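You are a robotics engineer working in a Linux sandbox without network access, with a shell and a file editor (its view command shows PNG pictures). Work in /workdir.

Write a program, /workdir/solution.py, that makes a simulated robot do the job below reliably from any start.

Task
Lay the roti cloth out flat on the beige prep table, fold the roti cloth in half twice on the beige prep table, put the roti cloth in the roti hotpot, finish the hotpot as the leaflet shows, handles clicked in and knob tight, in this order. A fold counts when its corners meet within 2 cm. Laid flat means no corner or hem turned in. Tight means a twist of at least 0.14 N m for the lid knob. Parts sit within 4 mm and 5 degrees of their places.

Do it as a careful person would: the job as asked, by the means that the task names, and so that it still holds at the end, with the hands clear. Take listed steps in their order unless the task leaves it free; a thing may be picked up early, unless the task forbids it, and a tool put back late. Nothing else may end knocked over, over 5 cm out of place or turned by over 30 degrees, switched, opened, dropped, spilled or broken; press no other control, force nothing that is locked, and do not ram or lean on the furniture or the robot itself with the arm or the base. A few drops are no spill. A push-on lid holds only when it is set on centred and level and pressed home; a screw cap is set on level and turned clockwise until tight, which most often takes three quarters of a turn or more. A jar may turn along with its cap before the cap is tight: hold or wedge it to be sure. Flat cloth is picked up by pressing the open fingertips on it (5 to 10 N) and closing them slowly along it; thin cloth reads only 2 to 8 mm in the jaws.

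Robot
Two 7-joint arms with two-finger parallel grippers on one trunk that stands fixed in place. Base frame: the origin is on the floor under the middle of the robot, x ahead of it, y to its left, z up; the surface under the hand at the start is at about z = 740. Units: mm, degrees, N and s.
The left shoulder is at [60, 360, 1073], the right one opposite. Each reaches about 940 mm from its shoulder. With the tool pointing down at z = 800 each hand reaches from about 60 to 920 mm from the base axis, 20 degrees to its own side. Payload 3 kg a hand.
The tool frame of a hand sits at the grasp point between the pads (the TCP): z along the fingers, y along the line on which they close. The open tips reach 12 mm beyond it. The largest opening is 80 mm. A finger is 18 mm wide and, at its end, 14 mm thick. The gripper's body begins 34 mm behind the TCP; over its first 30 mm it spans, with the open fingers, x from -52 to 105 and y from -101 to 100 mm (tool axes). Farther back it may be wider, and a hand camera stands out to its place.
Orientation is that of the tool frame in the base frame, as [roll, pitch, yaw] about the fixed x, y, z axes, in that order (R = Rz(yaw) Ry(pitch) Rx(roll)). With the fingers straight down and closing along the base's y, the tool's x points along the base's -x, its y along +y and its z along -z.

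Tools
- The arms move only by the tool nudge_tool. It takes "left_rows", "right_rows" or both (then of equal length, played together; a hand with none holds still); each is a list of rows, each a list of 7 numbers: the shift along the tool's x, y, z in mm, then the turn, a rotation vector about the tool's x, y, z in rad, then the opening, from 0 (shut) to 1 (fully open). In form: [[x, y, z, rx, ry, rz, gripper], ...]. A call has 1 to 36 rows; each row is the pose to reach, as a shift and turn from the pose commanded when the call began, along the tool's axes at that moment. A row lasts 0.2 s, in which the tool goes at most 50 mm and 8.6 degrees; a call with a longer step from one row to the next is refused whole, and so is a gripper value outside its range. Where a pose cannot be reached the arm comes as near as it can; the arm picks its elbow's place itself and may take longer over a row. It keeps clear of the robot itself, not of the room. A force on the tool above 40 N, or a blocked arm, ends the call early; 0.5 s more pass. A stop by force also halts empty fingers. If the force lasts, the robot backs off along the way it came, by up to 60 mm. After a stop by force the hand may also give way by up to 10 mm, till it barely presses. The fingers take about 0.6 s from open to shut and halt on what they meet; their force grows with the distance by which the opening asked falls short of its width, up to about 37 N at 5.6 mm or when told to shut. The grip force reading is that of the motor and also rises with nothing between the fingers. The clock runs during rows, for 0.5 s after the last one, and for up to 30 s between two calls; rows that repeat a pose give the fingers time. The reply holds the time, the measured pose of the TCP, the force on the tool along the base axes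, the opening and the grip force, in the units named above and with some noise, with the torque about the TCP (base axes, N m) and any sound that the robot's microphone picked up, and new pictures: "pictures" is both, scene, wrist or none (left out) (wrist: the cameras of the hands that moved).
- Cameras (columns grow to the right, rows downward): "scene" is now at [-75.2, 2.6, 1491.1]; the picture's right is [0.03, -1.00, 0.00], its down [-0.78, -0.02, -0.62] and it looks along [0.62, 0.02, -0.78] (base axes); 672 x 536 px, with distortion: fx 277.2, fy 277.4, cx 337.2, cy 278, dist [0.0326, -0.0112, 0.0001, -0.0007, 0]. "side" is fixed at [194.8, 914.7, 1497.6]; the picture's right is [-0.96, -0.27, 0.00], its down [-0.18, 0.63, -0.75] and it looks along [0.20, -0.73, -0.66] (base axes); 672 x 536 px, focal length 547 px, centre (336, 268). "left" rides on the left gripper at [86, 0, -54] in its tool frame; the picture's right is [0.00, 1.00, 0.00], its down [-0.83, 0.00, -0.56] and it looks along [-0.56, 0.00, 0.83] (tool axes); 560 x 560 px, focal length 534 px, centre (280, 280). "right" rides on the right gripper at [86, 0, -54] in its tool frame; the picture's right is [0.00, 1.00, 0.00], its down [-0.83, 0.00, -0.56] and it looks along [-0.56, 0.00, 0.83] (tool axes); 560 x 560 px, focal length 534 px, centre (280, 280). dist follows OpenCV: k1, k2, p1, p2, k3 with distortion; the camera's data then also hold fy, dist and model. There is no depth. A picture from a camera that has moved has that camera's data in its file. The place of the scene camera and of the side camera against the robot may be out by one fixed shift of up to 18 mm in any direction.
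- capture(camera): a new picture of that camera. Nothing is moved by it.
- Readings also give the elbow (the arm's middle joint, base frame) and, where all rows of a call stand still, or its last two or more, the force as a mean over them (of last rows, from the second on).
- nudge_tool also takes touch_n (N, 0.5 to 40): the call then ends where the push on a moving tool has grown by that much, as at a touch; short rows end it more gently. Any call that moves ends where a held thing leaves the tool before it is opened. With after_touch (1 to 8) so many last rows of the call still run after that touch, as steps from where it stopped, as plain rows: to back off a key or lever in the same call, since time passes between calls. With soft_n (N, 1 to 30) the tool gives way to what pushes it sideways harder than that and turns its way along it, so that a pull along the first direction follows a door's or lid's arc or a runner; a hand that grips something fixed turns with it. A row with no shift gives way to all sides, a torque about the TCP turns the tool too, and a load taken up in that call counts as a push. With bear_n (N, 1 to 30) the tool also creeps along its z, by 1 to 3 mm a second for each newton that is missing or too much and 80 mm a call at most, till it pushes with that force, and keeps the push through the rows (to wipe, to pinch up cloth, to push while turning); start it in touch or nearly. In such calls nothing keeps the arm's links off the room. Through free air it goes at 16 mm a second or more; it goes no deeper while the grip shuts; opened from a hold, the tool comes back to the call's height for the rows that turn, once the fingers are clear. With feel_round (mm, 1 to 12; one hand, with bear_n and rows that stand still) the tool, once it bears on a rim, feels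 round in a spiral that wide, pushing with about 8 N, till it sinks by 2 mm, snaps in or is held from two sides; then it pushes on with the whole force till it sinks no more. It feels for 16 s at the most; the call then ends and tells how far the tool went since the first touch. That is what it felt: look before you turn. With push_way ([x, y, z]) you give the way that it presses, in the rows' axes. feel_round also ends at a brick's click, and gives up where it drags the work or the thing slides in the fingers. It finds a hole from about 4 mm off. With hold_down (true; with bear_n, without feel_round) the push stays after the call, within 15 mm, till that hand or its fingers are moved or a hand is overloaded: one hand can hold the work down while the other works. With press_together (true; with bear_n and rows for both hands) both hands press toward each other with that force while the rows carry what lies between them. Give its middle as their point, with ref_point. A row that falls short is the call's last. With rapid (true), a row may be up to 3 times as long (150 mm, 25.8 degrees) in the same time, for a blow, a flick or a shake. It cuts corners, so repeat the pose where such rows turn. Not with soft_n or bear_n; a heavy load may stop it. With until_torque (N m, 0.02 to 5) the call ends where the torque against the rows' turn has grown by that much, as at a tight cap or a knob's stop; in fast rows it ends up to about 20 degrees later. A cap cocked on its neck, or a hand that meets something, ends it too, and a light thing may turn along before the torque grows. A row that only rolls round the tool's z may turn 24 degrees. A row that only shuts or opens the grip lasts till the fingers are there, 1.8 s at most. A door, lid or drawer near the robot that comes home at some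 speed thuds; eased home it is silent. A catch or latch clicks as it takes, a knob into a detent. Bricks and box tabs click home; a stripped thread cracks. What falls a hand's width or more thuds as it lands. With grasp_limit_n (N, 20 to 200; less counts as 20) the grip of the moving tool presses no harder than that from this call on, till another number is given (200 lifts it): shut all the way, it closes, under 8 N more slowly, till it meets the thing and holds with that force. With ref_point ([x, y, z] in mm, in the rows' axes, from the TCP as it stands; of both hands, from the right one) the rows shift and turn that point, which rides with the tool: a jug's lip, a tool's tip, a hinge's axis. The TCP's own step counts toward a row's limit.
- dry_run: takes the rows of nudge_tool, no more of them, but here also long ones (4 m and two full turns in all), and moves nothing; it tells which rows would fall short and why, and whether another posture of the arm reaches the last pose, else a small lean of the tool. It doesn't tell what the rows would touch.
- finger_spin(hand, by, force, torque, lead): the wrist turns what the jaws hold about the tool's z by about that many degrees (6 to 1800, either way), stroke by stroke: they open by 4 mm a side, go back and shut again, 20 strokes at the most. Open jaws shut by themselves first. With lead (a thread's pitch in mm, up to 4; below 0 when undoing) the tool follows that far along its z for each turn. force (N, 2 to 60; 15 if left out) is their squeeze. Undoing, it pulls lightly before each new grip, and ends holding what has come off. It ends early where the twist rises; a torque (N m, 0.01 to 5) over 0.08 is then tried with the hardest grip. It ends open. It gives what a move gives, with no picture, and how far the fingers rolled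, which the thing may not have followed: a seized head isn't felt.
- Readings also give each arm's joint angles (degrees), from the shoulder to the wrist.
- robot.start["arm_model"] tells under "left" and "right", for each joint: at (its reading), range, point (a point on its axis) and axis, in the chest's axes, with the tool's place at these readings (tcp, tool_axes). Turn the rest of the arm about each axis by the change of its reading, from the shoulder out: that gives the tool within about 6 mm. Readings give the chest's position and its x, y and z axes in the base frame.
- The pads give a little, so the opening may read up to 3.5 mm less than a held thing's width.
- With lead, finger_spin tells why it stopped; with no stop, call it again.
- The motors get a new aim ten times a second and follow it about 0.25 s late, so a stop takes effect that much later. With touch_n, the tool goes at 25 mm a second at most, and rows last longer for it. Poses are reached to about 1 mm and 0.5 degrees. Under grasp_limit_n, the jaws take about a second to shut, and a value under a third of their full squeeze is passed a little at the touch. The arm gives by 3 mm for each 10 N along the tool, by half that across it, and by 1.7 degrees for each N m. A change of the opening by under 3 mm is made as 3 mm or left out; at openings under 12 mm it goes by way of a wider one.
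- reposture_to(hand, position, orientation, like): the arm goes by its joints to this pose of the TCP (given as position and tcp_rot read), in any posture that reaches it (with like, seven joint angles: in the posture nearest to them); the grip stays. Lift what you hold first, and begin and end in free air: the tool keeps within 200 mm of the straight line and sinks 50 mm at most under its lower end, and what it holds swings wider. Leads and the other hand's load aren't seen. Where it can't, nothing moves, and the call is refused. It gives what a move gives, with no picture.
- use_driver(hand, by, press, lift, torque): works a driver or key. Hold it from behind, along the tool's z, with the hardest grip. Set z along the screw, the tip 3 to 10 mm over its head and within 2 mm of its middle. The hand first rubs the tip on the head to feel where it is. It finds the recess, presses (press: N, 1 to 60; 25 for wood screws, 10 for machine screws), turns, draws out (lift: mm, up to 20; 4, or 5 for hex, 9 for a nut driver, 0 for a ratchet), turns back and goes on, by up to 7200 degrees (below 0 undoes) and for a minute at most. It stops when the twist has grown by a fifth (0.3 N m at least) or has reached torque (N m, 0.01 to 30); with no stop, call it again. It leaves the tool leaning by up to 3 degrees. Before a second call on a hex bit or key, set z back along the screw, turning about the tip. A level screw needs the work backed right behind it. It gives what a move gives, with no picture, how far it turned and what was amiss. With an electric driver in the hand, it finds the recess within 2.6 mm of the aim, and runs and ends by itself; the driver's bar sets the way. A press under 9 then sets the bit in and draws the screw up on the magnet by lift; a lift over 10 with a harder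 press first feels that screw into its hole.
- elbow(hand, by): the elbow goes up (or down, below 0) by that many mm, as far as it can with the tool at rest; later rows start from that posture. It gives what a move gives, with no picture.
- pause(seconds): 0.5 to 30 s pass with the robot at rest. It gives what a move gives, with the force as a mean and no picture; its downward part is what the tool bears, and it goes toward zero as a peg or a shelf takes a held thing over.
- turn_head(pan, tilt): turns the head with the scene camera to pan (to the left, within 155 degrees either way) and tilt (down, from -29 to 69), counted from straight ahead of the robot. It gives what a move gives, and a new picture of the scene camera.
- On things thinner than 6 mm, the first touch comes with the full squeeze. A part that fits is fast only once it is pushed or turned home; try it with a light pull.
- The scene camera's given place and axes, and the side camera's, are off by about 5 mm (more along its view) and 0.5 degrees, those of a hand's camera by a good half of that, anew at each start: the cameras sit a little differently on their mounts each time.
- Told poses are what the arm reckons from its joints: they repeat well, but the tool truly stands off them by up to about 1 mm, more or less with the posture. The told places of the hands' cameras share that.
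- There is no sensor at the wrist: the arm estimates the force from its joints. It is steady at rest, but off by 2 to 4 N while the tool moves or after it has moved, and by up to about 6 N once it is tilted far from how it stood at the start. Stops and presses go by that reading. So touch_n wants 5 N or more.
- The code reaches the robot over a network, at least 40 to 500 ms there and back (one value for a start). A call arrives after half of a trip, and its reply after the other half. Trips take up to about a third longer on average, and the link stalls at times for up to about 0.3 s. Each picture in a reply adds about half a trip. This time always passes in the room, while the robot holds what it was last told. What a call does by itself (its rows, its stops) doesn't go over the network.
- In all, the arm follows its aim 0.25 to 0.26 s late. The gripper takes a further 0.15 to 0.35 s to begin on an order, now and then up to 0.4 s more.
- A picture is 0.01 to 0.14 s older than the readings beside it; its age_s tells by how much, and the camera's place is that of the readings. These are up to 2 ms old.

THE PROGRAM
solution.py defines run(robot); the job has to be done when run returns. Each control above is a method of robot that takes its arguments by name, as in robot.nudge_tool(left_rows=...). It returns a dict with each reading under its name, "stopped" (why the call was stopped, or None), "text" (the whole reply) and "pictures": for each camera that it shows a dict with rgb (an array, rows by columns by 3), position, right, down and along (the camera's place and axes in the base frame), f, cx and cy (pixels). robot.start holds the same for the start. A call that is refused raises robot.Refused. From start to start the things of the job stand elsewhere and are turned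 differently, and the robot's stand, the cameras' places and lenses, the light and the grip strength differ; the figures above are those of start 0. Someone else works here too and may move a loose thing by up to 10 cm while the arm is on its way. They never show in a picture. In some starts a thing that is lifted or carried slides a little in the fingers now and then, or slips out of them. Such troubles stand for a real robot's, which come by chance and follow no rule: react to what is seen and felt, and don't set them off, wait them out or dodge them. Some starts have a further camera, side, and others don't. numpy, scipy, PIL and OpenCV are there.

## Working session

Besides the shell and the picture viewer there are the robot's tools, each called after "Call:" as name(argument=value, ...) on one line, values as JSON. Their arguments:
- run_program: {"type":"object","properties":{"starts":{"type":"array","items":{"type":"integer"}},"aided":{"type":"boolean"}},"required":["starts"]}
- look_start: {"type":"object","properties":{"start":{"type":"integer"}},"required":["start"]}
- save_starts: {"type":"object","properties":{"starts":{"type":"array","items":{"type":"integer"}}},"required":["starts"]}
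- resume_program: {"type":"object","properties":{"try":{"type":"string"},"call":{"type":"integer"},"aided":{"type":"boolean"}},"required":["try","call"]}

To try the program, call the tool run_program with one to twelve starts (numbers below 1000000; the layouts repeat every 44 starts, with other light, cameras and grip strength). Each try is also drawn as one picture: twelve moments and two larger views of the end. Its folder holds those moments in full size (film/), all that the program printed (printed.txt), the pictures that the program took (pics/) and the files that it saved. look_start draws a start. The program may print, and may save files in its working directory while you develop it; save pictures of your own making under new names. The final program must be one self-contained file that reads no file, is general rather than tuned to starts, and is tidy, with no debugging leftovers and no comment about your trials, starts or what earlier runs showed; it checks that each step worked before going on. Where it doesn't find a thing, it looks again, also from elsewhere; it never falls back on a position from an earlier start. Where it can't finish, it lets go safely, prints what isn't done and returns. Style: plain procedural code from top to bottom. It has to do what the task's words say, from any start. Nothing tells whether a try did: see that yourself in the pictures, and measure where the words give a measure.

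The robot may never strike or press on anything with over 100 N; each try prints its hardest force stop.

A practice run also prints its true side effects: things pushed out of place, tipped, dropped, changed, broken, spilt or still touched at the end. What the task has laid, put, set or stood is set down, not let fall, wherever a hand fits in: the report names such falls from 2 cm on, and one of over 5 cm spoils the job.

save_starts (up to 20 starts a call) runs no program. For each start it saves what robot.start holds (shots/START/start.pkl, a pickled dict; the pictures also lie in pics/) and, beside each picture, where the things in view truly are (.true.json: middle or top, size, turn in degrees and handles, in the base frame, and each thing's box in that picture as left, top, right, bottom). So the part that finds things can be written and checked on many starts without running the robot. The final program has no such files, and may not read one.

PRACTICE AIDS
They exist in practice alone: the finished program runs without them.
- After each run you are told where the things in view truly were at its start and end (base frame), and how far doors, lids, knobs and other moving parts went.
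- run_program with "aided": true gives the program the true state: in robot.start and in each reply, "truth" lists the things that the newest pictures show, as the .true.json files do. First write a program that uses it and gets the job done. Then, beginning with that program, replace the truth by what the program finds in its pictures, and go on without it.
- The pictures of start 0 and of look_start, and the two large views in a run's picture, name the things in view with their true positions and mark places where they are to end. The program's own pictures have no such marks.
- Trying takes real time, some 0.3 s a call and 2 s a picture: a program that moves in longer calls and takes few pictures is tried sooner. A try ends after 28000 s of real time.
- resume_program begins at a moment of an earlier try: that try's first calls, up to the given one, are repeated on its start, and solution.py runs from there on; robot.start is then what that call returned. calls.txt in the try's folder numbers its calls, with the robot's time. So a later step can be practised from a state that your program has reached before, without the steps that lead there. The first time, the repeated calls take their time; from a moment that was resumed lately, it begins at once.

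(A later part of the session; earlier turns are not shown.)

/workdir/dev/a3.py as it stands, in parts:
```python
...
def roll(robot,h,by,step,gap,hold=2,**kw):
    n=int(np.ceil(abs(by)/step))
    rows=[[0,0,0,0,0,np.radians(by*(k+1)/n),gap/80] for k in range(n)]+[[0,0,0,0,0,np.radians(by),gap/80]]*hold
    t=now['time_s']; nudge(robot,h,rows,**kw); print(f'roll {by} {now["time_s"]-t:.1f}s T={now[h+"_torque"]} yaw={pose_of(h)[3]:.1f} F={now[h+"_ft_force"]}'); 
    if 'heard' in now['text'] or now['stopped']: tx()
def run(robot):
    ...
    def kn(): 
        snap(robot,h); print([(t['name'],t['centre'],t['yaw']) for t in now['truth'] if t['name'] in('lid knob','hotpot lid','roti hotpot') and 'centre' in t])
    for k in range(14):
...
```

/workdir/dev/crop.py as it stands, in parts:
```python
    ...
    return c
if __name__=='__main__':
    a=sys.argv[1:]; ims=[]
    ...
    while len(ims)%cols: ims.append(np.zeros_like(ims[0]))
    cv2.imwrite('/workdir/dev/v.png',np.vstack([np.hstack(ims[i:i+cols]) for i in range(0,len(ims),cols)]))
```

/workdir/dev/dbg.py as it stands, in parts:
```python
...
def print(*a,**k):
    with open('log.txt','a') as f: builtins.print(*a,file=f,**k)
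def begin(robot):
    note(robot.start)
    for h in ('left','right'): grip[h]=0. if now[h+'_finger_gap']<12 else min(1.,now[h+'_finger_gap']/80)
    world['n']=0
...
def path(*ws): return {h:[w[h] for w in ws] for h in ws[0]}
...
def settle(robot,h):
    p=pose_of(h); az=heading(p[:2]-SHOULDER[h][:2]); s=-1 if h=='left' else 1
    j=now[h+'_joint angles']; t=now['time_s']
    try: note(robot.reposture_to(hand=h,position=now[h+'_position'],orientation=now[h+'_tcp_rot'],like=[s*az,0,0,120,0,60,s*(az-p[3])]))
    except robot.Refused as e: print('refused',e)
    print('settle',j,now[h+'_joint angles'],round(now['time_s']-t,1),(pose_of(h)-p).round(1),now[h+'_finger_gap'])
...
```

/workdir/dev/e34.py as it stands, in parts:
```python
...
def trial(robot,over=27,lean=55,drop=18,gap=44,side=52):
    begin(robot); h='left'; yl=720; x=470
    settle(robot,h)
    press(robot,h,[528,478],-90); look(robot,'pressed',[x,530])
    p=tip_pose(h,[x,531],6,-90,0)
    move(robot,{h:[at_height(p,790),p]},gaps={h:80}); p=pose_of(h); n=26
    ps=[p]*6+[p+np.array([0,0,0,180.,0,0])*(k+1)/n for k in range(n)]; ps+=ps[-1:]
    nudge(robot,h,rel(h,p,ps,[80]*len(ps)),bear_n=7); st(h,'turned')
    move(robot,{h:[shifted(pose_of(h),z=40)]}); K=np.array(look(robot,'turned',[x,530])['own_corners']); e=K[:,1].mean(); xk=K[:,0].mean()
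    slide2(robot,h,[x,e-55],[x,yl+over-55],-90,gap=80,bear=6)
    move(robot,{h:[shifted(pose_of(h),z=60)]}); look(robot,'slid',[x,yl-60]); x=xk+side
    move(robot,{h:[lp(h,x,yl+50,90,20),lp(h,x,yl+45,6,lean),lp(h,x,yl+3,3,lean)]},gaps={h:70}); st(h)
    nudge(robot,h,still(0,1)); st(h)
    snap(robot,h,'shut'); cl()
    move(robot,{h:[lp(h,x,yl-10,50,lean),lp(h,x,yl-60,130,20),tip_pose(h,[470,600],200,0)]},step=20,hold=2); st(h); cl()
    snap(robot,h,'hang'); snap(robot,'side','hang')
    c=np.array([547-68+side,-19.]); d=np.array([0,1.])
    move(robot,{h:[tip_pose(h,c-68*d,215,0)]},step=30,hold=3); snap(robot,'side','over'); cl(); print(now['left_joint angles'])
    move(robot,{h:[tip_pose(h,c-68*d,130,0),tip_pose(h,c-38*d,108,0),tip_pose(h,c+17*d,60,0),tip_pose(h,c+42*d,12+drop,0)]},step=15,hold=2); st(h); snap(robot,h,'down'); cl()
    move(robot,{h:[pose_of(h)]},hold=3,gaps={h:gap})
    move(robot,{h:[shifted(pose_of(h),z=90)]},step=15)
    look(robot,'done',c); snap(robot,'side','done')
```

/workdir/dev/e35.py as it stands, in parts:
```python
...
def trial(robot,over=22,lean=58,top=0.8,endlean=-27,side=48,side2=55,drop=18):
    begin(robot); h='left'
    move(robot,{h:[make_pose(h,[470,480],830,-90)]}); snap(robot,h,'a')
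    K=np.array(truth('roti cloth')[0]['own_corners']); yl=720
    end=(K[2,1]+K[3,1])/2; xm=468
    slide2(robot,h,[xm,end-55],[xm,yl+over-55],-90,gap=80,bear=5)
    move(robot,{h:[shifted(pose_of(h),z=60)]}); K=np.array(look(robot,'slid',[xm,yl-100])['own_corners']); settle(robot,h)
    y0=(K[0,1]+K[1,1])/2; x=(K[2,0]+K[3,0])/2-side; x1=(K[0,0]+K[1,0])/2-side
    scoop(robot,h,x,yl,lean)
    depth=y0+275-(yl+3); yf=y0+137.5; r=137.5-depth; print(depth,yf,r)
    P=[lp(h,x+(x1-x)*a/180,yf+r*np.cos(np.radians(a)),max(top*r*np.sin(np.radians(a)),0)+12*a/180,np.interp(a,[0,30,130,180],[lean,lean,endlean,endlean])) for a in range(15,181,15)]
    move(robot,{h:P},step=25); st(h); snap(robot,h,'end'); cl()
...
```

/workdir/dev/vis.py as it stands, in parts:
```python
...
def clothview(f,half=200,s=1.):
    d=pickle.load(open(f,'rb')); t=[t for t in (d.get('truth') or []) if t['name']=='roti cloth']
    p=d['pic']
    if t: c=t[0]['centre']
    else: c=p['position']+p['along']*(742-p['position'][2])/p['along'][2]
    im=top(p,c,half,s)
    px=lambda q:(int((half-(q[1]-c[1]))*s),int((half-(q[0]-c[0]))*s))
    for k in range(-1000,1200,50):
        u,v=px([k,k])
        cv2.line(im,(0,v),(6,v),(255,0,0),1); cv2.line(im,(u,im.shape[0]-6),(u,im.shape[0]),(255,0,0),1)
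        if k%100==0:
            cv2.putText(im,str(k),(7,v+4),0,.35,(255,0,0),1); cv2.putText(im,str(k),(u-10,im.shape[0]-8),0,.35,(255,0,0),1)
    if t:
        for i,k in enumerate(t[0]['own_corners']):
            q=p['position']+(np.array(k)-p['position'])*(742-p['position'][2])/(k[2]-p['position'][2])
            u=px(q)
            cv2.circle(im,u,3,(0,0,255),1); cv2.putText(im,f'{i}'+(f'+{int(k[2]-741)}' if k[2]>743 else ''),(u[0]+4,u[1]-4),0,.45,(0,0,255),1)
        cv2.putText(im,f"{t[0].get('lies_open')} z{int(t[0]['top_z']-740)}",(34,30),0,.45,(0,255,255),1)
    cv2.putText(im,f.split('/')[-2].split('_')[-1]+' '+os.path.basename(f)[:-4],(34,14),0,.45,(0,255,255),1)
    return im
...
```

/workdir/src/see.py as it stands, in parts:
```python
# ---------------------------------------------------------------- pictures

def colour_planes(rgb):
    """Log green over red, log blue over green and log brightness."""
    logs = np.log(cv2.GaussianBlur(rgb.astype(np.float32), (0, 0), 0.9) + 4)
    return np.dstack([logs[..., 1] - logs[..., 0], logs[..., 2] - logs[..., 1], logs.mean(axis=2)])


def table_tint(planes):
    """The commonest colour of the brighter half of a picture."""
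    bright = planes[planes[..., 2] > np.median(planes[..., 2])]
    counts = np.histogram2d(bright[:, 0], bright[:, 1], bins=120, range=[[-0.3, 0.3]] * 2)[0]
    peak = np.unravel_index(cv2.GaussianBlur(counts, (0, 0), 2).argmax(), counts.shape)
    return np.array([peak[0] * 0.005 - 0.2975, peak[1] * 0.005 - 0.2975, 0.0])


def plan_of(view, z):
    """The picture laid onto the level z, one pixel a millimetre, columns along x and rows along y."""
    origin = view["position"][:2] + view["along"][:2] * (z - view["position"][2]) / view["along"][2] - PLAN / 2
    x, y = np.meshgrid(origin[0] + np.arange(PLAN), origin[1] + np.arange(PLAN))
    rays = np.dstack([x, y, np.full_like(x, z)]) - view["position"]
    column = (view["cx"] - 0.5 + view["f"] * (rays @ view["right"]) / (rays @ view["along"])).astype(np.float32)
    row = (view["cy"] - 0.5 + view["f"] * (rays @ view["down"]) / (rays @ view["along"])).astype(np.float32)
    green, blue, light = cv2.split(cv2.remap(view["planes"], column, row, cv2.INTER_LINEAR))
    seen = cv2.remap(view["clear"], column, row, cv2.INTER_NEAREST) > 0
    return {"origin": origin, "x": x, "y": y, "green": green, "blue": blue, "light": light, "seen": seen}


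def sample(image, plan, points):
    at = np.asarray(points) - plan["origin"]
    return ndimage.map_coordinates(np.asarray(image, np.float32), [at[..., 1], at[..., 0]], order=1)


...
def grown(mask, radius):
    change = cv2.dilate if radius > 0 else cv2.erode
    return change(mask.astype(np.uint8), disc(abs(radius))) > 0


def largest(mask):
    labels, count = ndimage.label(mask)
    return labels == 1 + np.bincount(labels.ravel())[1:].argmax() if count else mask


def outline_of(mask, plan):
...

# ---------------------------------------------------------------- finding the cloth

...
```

```bash
cd /workdir; cat > src/head.py <<'E'
"""Spread the roti cloth, fold it twice, lay it in the hotpot and finish the hotpot.

Lengths are in mm and angles in degrees, in the base frame. A pose is [x, y, z, yaw, tilt, roll]
of the TCP; with the three angles at 0 the fingers point down, close along y and have their camera at -x.
"""
import itertools

import cv2
import numpy as np
from scipy import ndimage, optimize
from scipy.spatial.distance import cdist
from scipy.spatial.transform import Rotation

HANDS = ("left", "right")
SHOULDER = {"left": np.array([60.0, 360.0, 1073.0]), "right": np.array([60.0, -360.0, 1073.0])}
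SIDE_OF = {"left": 1, "right": -1}
FINGERS_DOWN = np.diag([-1.0, 1.0, -1.0])
TIP = 12.0
CAMERA_AT = np.array([86.0, 0.0, -54.0])
CAMERA_TILT = 34.2
BODY = np.array([[x, y, -34] for x in (-22, 22) for y in range(-101, 102, 25)]
                + [[-52, y, -48] for y in (-40, 0, 40)]
                + [[x, y, -45] for x in (55, 80, 105) for y in (-22, 22)]
                + [[55 * np.cos(a), 55 * np.sin(a), z] for a in np.arange(8) * np.pi / 4 for z in (-110, -170, -230)])
PLAN = 640

TABLE = 740.0
SIDE = 275.0
CHECK = SIDE / 16
CORNER_FIT = 0.8

POT_RADIUS, POT_FLOOR, POT_RIM = 132.0, 752.0, 810.0
SOCKET_RADIUS, SOCKET_TOP = 149.0, 790.0

now = {}
grip = {}
world = {"tint": {}, "camera error": {hand: np.zeros(2) for hand in HANDS}, "leaflet": np.zeros((0, 2))}


class GiveUp(Exception):
    pass


E
cat > src/arm.py <<'E'
# ---------------------------------------------------------------- geometry

def unit(vector):
    return np.asarray(vector, float) / max(np.linalg.norm(vector), 1e-9)


def heading(vector):
    return float(np.degrees(np.arctan2(vector[1], vector[0])))


def toward(angle):
    return np.array([np.cos(np.radians(angle)), np.sin(np.radians(angle))])


def turned(vector, angle):
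    return vector[0] * toward(angle) + vector[1] * toward(angle + 90)


def wrap(angle, period=360.0):
    return (angle + period / 2) % period - period / 2


def axes(pose):
    return Rotation.from_euler("ZYX", pose[3:6], degrees=True).as_matrix() @ FINGERS_DOWN


def bearing(hand, place):
    return heading(np.asarray(place[:2]) - SHOULDER[hand][:2])


def middle_yaw(hand, place):
    """The yaw at which the wrist has as much room to turn one way as the other."""
    return bearing(hand, place) - 45 * SIDE_OF[hand]


def make_pose(hand, place, z, yaw, tilt=0.0, roll=0.0):
    middle = middle_yaw(hand, place)
    return np.array([place[0], place[1], z, middle + wrap(yaw - middle), tilt, roll])


def tip_pose(hand, place, height, yaw, tilt=0.0, roll=0.0):
    """The pose that has the fingertips at this place, so high above the table."""
    pose = make_pose(hand, place, TABLE + height + 7 * abs(np.sin(np.radians(tilt))), yaw, tilt, roll)
    pose[:3] -= TIP * axes(pose)[:, 2]
    return pose


def pose_of(hand):
    matrix = Rotation.from_euler("xyz", now[hand + "_tcp_rot"], degrees=True).as_matrix()
    place = now[hand + "_position"]
    return make_pose(hand, place, place[2], *Rotation.from_matrix(matrix @ FINGERS_DOWN).as_euler("ZYX", degrees=True))


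def shifted(pose, x=0.0, y=0.0, z=0.0, yaw=0.0):
    return pose + np.array([x, y, z, yaw, 0, 0])


def at_least(pose, z):
    return shifted(pose, z=max(z - pose[2], 0))


def within_reach(hand, pose):
    fingers = axes(pose)[:, 2]
    wrist = pose[:3] - 207 * fingers - SHOULDER[hand]
    along = wrist @ fingers
    stretch = np.hypot(np.linalg.norm(wrist - along * fingers) - 88, along)
    return stretch < 698 and abs(pose[3] - middle_yaw(hand, pose)) < 156


def leaning(hand, place, height, yaw):
    """A tip pose, leaned toward the shoulder as far as the reach calls for."""
    way = toward(bearing(hand, place) + 180 - yaw)
    for lean in range(0, 52, 2):
        pose = tip_pose(hand, place, height, yaw, lean * way[0], -lean * way[1])
        if within_reach(hand, pose):
            break
    return pose


def body_of(pose):
    return pose[:3] + BODY @ axes(pose).T


def has_room(hand, pose):
    """Whether the arm reaches the pose with its hand clear of the table, the pot and the leaflet."""
    fingers = pose[:3] + np.array([[0, y, TIP] for y in (-45, 0, 45)]) @ axes(pose).T
    body = body_of(pose)
    points = np.vstack([body, fingers])
    radial, lateral = np.abs(turned_all(points[:, :2] - world["pot"]["centre"], -world["pot"]["sockets"])).T
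    in_pot = (np.hypot(radial, lateral) < POT_RADIUS + 14) & (points[:, 2] < POT_RIM + 8)
    in_socket = (radial < SOCKET_RADIUS + 26) & (lateral < 48) & (points[:, 2] < SOCKET_TOP + 8)
    past_foot = points[:, None, 0] - 0.5 * (points[:, None, 2] - TABLE) - world["leaflet"][:, 0]
    in_leaflet = (past_foot > -14) & (np.abs(points[:, None, 1] - world["leaflet"][:, 1]) < 25)
    return within_reach(hand, pose) and body[:, 2].min() > TABLE + 8 and not (in_pot.any() or in_socket.any() or in_leaflet.any())


def turned_all(points, angle):
    return points @ np.array([toward(angle), toward(angle + 90)])


def hands_apart(poses):
    return cdist(body_of(poses["left"]), body_of(poses["right"])).min() > 34


# ---------------------------------------------------------------- moving the arms

def gap_of(hand):
    return now[hand + "_finger_gap"]


def play(robot, tracks, gaps=None, **options):
    """Play a pose a row for each hand, with a finger gap a row if given. Tells whether nothing stopped it."""
    count = len(next(iter(tracks.values())))
    base = {hand: pose_of(hand) for hand in tracks}
    for first in range(0, count, 36):
        rows = {}
        for hand, track in tracks.items():
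            frame, rows[hand + "_rows"] = axes(base[hand]), []
            for index in range(first, min(first + 36, count)):
                grip[hand] = grip[hand] if gaps is None else gaps[index]
                shift = frame.T @ (track[index][:3] - base[hand][:3])
                turn = Rotation.from_matrix(frame.T @ axes(track[index])).as_rotvec()
                rows[hand + "_rows"].append([*map(float, shift), *map(float, turn), float(grip[hand]) / 80])
            base[hand] = track[index]
        now.update(robot.nudge_tool(**rows, **options))
        if now["stopped"]:
            return False
    return True


def move(robot, paths, step=45.0, hold=0, gap=None, **options):
    """Move the hands together through their waypoints. Tells whether they arrived."""
    paths = {hand: np.vstack([pose_of(hand), path]) for hand, path in paths.items()}
    legs = np.max([np.maximum(np.linalg.norm(np.diff(path[:, :3], axis=0), axis=1) / step,
                              np.abs(np.diff(path[:, 3:], axis=0)).sum(axis=1) / 8.2) for path in paths.values()], axis=0)
    marks = np.concatenate([[0], np.cumsum(np.ceil(legs + 1e-6))])
    ticks = np.concatenate([np.arange(1, marks[-1]), [marks[-1] - 0.25] * int(legs[-1] > 1), [marks[-1]] * (1 + hold)])
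    tracks = {hand: np.column_stack([np.interp(ticks, marks, column) for column in path.T]) for hand, path in paths.items()}
    free = play(robot, tracks, None if gap is None else [gap] * len(ticks), **options)
    misses = [pose_of(hand) - path[-1] for hand, path in paths.items()]
    return free and all(np.linalg.norm(miss[:3]) < 12 and np.abs(wrap(miss[3:])).max() < 5 for miss in misses)


def rise(robot, hands, by):
    return move(robot, {hand: [shifted(pose_of(hand), z=by)] for hand in hands})


def ease_posture(robot, hand):
    """Bring the elbow back over the line from the shoulder to the hand, where it has drifted off."""
    joints, pose = now[hand + "_joint angles"], pose_of(hand)
    swing = -SIDE_OF[hand] * bearing(hand, pose)
    if abs(joints[2]) > 40 or abs(joints[0] - swing) > 50:
        try:
            now.update(robot.reposture_to(hand=hand, position=now[hand + "_position"], orientation=now[hand + "_tcp_rot"],
                                          like=[swing, 0, 0, 120, 0, 60, swing + SIDE_OF[hand] * pose[3]]))
        except robot.Refused:
            now.update(robot.elbow(hand=hand, by=150))


def go_high(robot, hand, pose, gap=None):
    """Go up clear of the things and on to a pose high over the table."""
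    for _ in range(3):
        arrived = move(robot, {hand: [at_least(pose_of(hand), 890), pose]}, gap=gap)
        if pose_of(hand)[2] > 950:
            ease_posture(robot, hand)
        if arrived:
            return True
    return False


def park(robot, hand):
    place = [400, 560] if hand == "left" else [400, -330]
    go_high(robot, hand, make_pose(hand, place, 1020, -90 * SIDE_OF[hand]))


def descend(robot, poses, gap):
    """Bring the hands down on these poses from straight above."""
    above = {hand: [at_least(pose_of(hand), 800), at_least(pose, min(pose_of(hand)[2], 885)), shifted(pose, z=10)]
             for hand, pose in poses.items()}
    return move(robot, above, gap=gap) and move(robot, {hand: [pose] for hand, pose in poses.items()})


def look(robot, hand, place, z=TABLE, distance=480.0, turn=None):
    """A picture straight down on a place, with the camera's error of mounting taken out."""
    if turn is None:
        turn = np.interp(np.linalg.norm(place - SHOULDER[hand][:2]), [350, 620], [85, 175])
    pose = make_pose(hand, place, z + distance, bearing(hand, place) - turn * SIDE_OF[hand], CAMERA_TILT)
    pose[:3] -= axes(pose) @ CAMERA_AT
    go_high(robot, hand, pose, gap=80 if grip[hand] > 0 else None)
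    now.update(robot.capture(camera=hand))
    picture = now["pictures"][hand]
    view = {name: np.array(picture[name], float) for name in ("position", "right", "down", "along", "f", "cx", "cy")}
    view["yaw"] = pose_of(hand)[3]
    view["position"][:2] -= turned(world["camera error"][hand], view["yaw"])
    view["planes"] = colour_planes(picture["rgb"])
    view["planes"] -= world["tint"].setdefault(hand, table_tint(view["planes"]))
    view["clear"] = np.ones(view["planes"].shape[:2], np.uint8)
    for finger in (-1, 1):
        column = view["cx"] + finger * (5.2 * gap_of(hand) / 2 + 35)
        cv2.rectangle(view["clear"], (int(column) - 80, 412), (int(column) + 80, 560), 0, -1)
    return view


def calibrate(robot, hand, locate, place, z):
    """Find the camera's error from one thing seen with the hand turned both ways, and give the thing's place."""
    views = [look(robot, hand, place, z, turn=turn) for turn in (-75, 95)]
    seen = [locate(view) for view in views]
    if seen[0] is None or seen[1] is None:
        return None
    frames = [np.column_stack([toward(view["yaw"]), toward(view["yaw"] + 90)]) for view in views]
    error = np.linalg.solve(frames[0] - frames[1], seen[0] - seen[1])
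    if np.linalg.norm(error) > 15:
        return None
    world["camera error"][hand] = world["camera error"][hand] + error
    return seen[0] - frames[0] @ error


E
python3 - <<'E'
s=open('/workdir/src/see.py').read()
a=s.index('# ---------------------------------------------------------------- finding the cloth')
s=s[:a]+'''def bare_table(plan):
    return plan["seen"] & (np.abs(plan["green"] + plan["blue"]) < 0.045) & (np.abs(plan["green"]) < 0.04)


def reds(plan):
    return plan["seen"] & (plan["green"] < -0.35) & (plan["blue"] > -0.08)


# ---------------------------------------------------------------- finding the things

def find_table_corner(view):
    """Where the table's front edge meets its left edge."""
    plan = plan_of(view, TABLE)
    table = ndimage.binary_fill_holes(largest(grown(grown(bare_table(plan), -3), 3)))
    corner, light, seen = [], np.exp(plan["light"]), grown(plan["seen"], -12)
    for axis, way in ((0, lambda image: image), (1, lambda image: image.T[:, ::-1])):
        first = way(table).argmax(axis=1)
        lines = np.flatnonzero(way(table).any(axis=1) & way(seen)[np.arange(PLAN), first])
        if len(lines) < 60:
            return None
        edge = int(np.median(first[lines]))
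        lines = lines[np.abs(first[lines] - edge) < 5]
        if len(lines) < 50:
            return None
        rises = np.diff(np.median(way(light)[lines, edge - 7:edge + 8], axis=0)).clip(0) ** 2
        edge += rises @ (np.arange(14) - 6.5) / rises.sum()
        corner.append(plan["origin"][axis] + (PLAN - 1 - edge if axis else edge))
    return np.array(corner)


def ring_kernel(inner, outer):
    radius = np.hypot(*np.mgrid[-150:151, -150:151])
    ring = ((radius >= inner) & (radius <= outer)).astype(np.float32)
    return ring / ring.sum()


def fit_circle(plan, image, centre, radii):
    """The circle along the steepest rise of the image outward, and the share of rays that agree with it."""
    ways = np.array([toward(angle) for angle in range(0, 360, 3)])
    steps = np.arange(radii[0], radii[1], 0.25)
    rays = centre + steps[None, :, None] * ways[:, None]
    rises = ndimage.gaussian_filter1d(sample(image, plan, rays), 3, axis=1, order=1)
    good = (sample(plan["seen"], plan, rays).min(axis=1) > 0.99) & (rises.max(axis=1) > 0.3 * np.median(rises.max(axis=1)))
    points = rays[np.arange(len(ways)), rises.argmax(axis=1)][good]
    if len(points) < 30:
        return centre, 0.0, 0.0
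    fit = optimize.least_squares(lambda c: np.linalg.norm(points - c[:2], axis=1) - c[2],
                                 [*centre, np.median(np.linalg.norm(points - centre, axis=1))], loss="cauchy", f_scale=0.6)
    return fit.x[:2], fit.x[2], (np.abs(fit.fun) < 1.5).sum() / len(ways)


def find_pot(view):
    """The middle of the open pot's rim and the heading of its sockets."""
    plan = plan_of(view, POT_RIM)
    red = reds(plan).astype(np.float32)
    score = cv2.filter2D(red, -1, ring_kernel(126, 131) - ring_kernel(95, 118), borderType=cv2.BORDER_CONSTANT)
    _, best, _, at = cv2.minMaxLoc(score)
    if best < 0.3:
        return None
    centre, radius, share = fit_circle(plan, -plan["green"], plan["origin"] + at, (116, 131))
    if share < 0.3:
        return None
    plan = plan_of(view, SOCKET_TOP)
    angles = np.arange(0, 180, 0.25)
    block = np.array([[side * r, t] for side in (-1, 1) for r in (152, 156, 158.5) for t in range(-32, 33, 2)])
    beside = np.array([[side * r, t] for side in (-1, 1) for r in (152, 156, 158.5) for t in (-40, -38, -36, 36, 38, 40)])
    red = cv2.GaussianBlur(reds(plan).astype(np.float32), (0, 0), 1.0)
    inside, outside = (sample(red, plan, centre + np.array([turned_all(part, a) for a in angles])).mean(axis=1)
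                       for part in (block, beside))
    return {"centre": centre, "sockets": angles[(inside - 0.5 * outside).argmax()], "radius": radius, "whole": share > 0.7}


def leaflet_foot(view, cloth):
    """Points along the near edge of what stands behind the cloth and the pot."""
    plan = cloth["plan"]
    from_pot = np.hypot(plan["x"] - world["pot"]["centre"][0], plan["y"] - world["pot"]["centre"][1])
    other = plan["seen"] & ~bare_table(plan) & ~grown(cloth["mask"], 4) & (from_pot > 205)
    other = grown(grown(other & (plan["x"] > world["pot"]["centre"][0] + POT_RADIUS), -4), 4)
    lines = np.flatnonzero(other.any(axis=1))[::8]
    return plan["origin"] + np.column_stack([other.argmax(axis=1)[lines], lines])


def cloth_mask(plan):
    shade = cv2.GaussianBlur(plan["green"] - plan["blue"], (0, 0), 1.0)
    cool = cv2.GaussianBlur(plan["green"] + plan["blue"], (0, 0), 1.2)
    dark = grown(grown(plan["seen"] & (plan["green"] > 0.3) & (shade > 0.4), -1), 1)
    dark &= largest(grown(dark, 25))
    if dark.sum() < 400:
        return None, None
    bright = plan["seen"] & (plan["light"] - np.median(plan["light"][dark]) > 0.3)
    tinted = (shade > 0.045) & (plan["green"] > 0.05) & (cool > 0.06) & (bright | (plan["seen"] & (shade > 0.2)))
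    tinted = dark | (grown(grown(tinted, -2), 2) & grown(dark, 34))
    white = (cool > 0.043) & (shade > -0.07) & bright & grown(tinted, 19)
    mask = ndimage.binary_fill_holes(largest(grown(grown(tinted | white, 1), -4)))
    return grown(mask, 3), tinted


def corner_at(plan, mask, levels, outline, index):
    """A bend of the outline, with a fit that tells how well its shape and checks match a corner of the cloth."""
    hems, anchors, bows = [], [], []
    for sign in (1, -1):
        points = outline[(index + sign * np.arange(6, 32)) % len(outline)]
        hems.append(unit(points[-6:].mean(axis=0) - points[:6].mean(axis=0)))
        anchors.append(points.mean(axis=0))
        bows.append(np.std(points @ turned(hems[-1], 90)))
    best = {"fit": 0.0, "tip": outline[index], "out": heading(-hems[0] - hems[1]), "kind": None}
    if not 50 < wrap(heading(hems[1]) - heading(hems[0])) < 120:
        return best
    tip = anchors[0] + hems[0] * np.linalg.solve(np.column_stack([hems[0], -hems[1]]), anchors[1] - anchors[0])[0]
    blunt = np.linalg.norm(outline - tip, axis=1).min()
    flaws = 0.04 * max(blunt - 3.5, 0) + 0.15 * max(max(bows) - 0.7, 0)
    cells = np.array([k + part for k in range(3) for part in (0.22, 0.5, 0.78)])
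    u, v = np.meshgrid(cells, cells, indexing="ij")
    for short_u, short_v in itertools.product((1.03, 0.95, 0.87), repeat=2):
        points = tip + CHECK * (short_u * u[..., None] * hems[0] + short_v * v[..., None] * hems[1])
        seen, inside = sample(levels, plan, points), sample(mask, plan, points)
        for odd_u, odd_v in itertools.product((0, 1), repeat=2):
            wanted = (u.astype(int) + odd_u) % 2 + (v.astype(int) + odd_v) % 2
            agree = inside * (np.abs(seen - wanted) < 0.5)
            fit = 0.7 * agree[:6, :6].mean() + 0.3 * agree.mean() - flaws
            if fit > best["fit"]:
                best.update(fit=fit, tip=tip, kind=(odd_u, odd_v), blunt=blunt)
    return best


def find_cloth(view, z=TABLE + 2):
    """The cloth's outline and its bends. A bend's kind tells which of its two hems begin in a green stripe."""
    plan = plan_of(view, z)
    mask, tinted = cloth_mask(plan)
    if mask is None:
        return None
    outline = outline_of(mask, plan)
    ahead, behind = np.roll(outline, -18, axis=0) - outline, outline - np.roll(outline, 18, axis=0)
    bend = wrap(np.degrees(np.arctan2(ahead[:, 1], ahead[:, 0]) - np.arctan2(behind[:, 1], behind[:, 0])))
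    bend = ndimage.gaussian_filter1d(bend, 2, mode="wrap")
    peaks = np.flatnonzero((bend > 40) & (bend == ndimage.maximum_filter1d(bend, 41, mode="wrap")))
    levels = np.interp(plan["green"] - plan["blue"], [-0.025, 0.08, 0.2, 0.55], [0, 1, 1.2, 2])
    return {"plan": plan, "mask": mask, "tinted": tinted, "outline": outline, "area": mask.sum() / SIDE ** 2,
            "centre": np.array([plan["x"][mask].mean(), plan["y"][mask].mean()]),
            "whole": not (grown(mask, 4) & ~plan["seen"]).any(),
            "bends": [corner_at(plan, mask, levels, outline, index) for index in peaks]}


'''
open('/workdir/src/see.py','w').write(s)
E
cat > dev/ts.py <<'E'
import sys,glob,pickle,os
for n in ('head','arm','see'): exec(open(f'/workdir/src/{n}.py').read())
for n in ('cloth','pot'):
    if os.path.exists(f'/workdir/src/{n}.py'): exec(open(f'/workdir/src/{n}.py').read())
def mkview(d):
    p=d['pic']
    v={k:np.array(p[k],float) for k in('position','right','down','along','f','cx','cy')}; v['rgb']=p['rgb']
    if 'position' in d: v['position']=d['position']
    pl=colour_planes(p['rgb']); v['planes']=(pl-(table_tint(pl) if d.get('tint') is None else d['tint'])).astype(np.float32)
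    c=np.ones((560,560),np.uint8); c[412:,:117]=0; c[412:,-117:]=0; v['clear']=d.get('clear',c)
    return v
def load(f):
    d=pickle.load(open(f,'rb')); return d,mkview(d)
def rgbplan(v,z):
    w=dict(v); w['planes']=v['rgb'].astype(np.float32); p=plan_of(w,z); return np.dstack([p['light'],p['blue'],p['green']]).astype(np.uint8)
def draw(v,c,name,t=None,half=200,s=1.0,z=742,marks=()):
    im=np.ascontiguousarray(rgbplan(v,z).transpose(1,0,2)[::-1,::-1]); o=plan_of(v,z)['origin']
    px=lambda q:(int(round(PLAN-1-(q[1]-o[1]))),int(round(PLAN-1-(q[0]-o[0]))))
    m=(PLAN//2,PLAN//2); fs=.42/s
    if c:
        for q in c['outline'][::2]: im[px(q)[1]%PLAN,px(q)[0]%PLAN]=(255,0,0)
        for k in c['bends']:
            col=(0,255,255) if k['fit']>CORNER_FIT else (255,0,255)
            cv2.line(im,px(k['tip']),px(k['tip']+12*toward(k['out'])),col,2)
            if k['fit']>.5: cv2.putText(im,f"{'WPD'[sum(k['kind'])]}{k['fit']*100:.0f}",px(k['tip']+22*toward(k['out'])+[-4,14]),0,fs,col,1 if s>.8 else 2)
        m=px(c['centre'])
    for q in marks: cv2.circle(im,px(q),2,(0,255,0),-1)
    if t:
        for i,k in enumerate(t['own_corners']):
            cv2.circle(im,px(k),3,(0,0,255),1); cv2.putText(im,f'{i}'+(f'+{int(k[2]-741)}' if k[2]>746 else ''),(px(k)[0]+4,px(k)[1]+12),0,fs,(0,0,255),1 if s>.8 else 2)
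    im=cv2.resize(cv2.getRectSubPix(im,(2*half,2*half),m),None,fx=s,fy=s,interpolation=cv2.INTER_AREA)
    cv2.putText(im,name+(f" a{c['area']:.2f} {int(c['centre'][0])},{int(c['centre'][1])}" if c else ''),(2,11),0,.38,(255,255,0),1)
    return im
def grid(ims,cols,out='/workdir/dev/v.png'):
    ims=list(ims)
    while len(ims)%cols: ims.append(np.zeros_like(ims[0]))
    cv2.imwrite(out,np.vstack([np.hstack(ims[i:i+cols]) for i in range(0,len(ims),cols)]))
def tr(d,name,key='centre'): return [t for t in (d.get('truth') or []) if t['name']==name and key in t]
def cv(f,half,s):
    d,v=load(f); t=tr(d,'roti cloth')
    return draw(v,find_cloth(v),f.split('/')[-2].split('_start')[1]+':'+os.path.basename(f)[:-4],t[0] if t else None,half,s)
if __name__=='__main__':
    grid([cv(f,int(sys.argv[2]),float(sys.argv[3])) for f in sys.argv[4:]],int(sys.argv[1]))
E
cat > dev/t1.py <<'E'
exec(open('/workdir/dev/ts.py').read().split("if __name__")[0])
for f in sorted(glob.glob('runs/007_start*/04_pot.pkl')):
    d,v=load(f); d2,v2=load(f.replace('04_pot','03_tray')); d['tint']=table_tint(colour_planes(d2['pic']['rgb'])); v=mkview(d)
    p=find_pot(v); t=tr(d,'roti hotpot')[0]
    print(f[9:17],p and ((p['centre']-t['centre'][:2]).round(1),round(wrap(p['sockets']-t['yaw']-90,180),1),round(p['radius'],1),p['whole']),v['position'].round())
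for f in ['runs/057_start7/02_slid.pkl','runs/057_start7/06_done.pkl','runs/057_start7/08_slid.pkl','runs/053_start7/02_slid.pkl','runs/056_start7/01_pressed.pkl']:
    print(find_table_corner(load(f)[1]))
ims=[]
for f in sorted(glob.glob('runs/007_start*/01_cloth.pkl')):
    d,v=load(f); c=find_cloth(v); t=tr(d,'roti hotpot'); world['pot']={'centre':np.array(t[0]['centre'][:2]) if t else np.array([572,-145.])}
    ims.append(draw(v,c,f[9:17],tr(d,'roti cloth')[0],220,.72,marks=leaflet_foot(v,c)))
for f in ['runs/017_start7/02_dragged.pkl','runs/057_start7/02_slid.pkl','runs/057_start7/08_slid.pkl']: ims.append(cv(f,220,.72))
grid(ims,5)
E
python3 dev/t1.py
```

```text
start1/0 None [ 517. -165. 1165.]
start10/ None [ 484.  -75. 1165.]
start11/ (array([2.9, 1.5]), np.float64(0.0), np.float64(126.3), np.True_) [ 553.  -89. 1165.]
start16/ None [ 564.   -0. 1166.]
start2/0 None [ 442. -155. 1165.]
start3/0 (array([4.5, 0.4]), np.float64(0.0), np.float64(127.2), np.True_) [ 556.  -49. 1165.]
start4/0 (array([2.4, 2.1]), np.float64(0.5), np.float64(125.5), np.True_) [ 400. -120. 1166.]
start5/0 None [ 416.  -49. 1164.]
start6/0 None [ 431.   48. 1166.]
start7/0 None [ 490.  -34. 1165.]
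start8/0 None [ 414.  -12. 1165.]
start9/0 (array([-1.1,  1.4]), np.float64(0.5), np.float64(126.5), np.True_) [ 377.  -22. 1165.]
[347.70775531 719.90982398]
[348.19553452 719.13880856]
[347.26534193 720.3133947 ]
[347.56595413 719.69225176]
[347.58686279 718.94946852]
```

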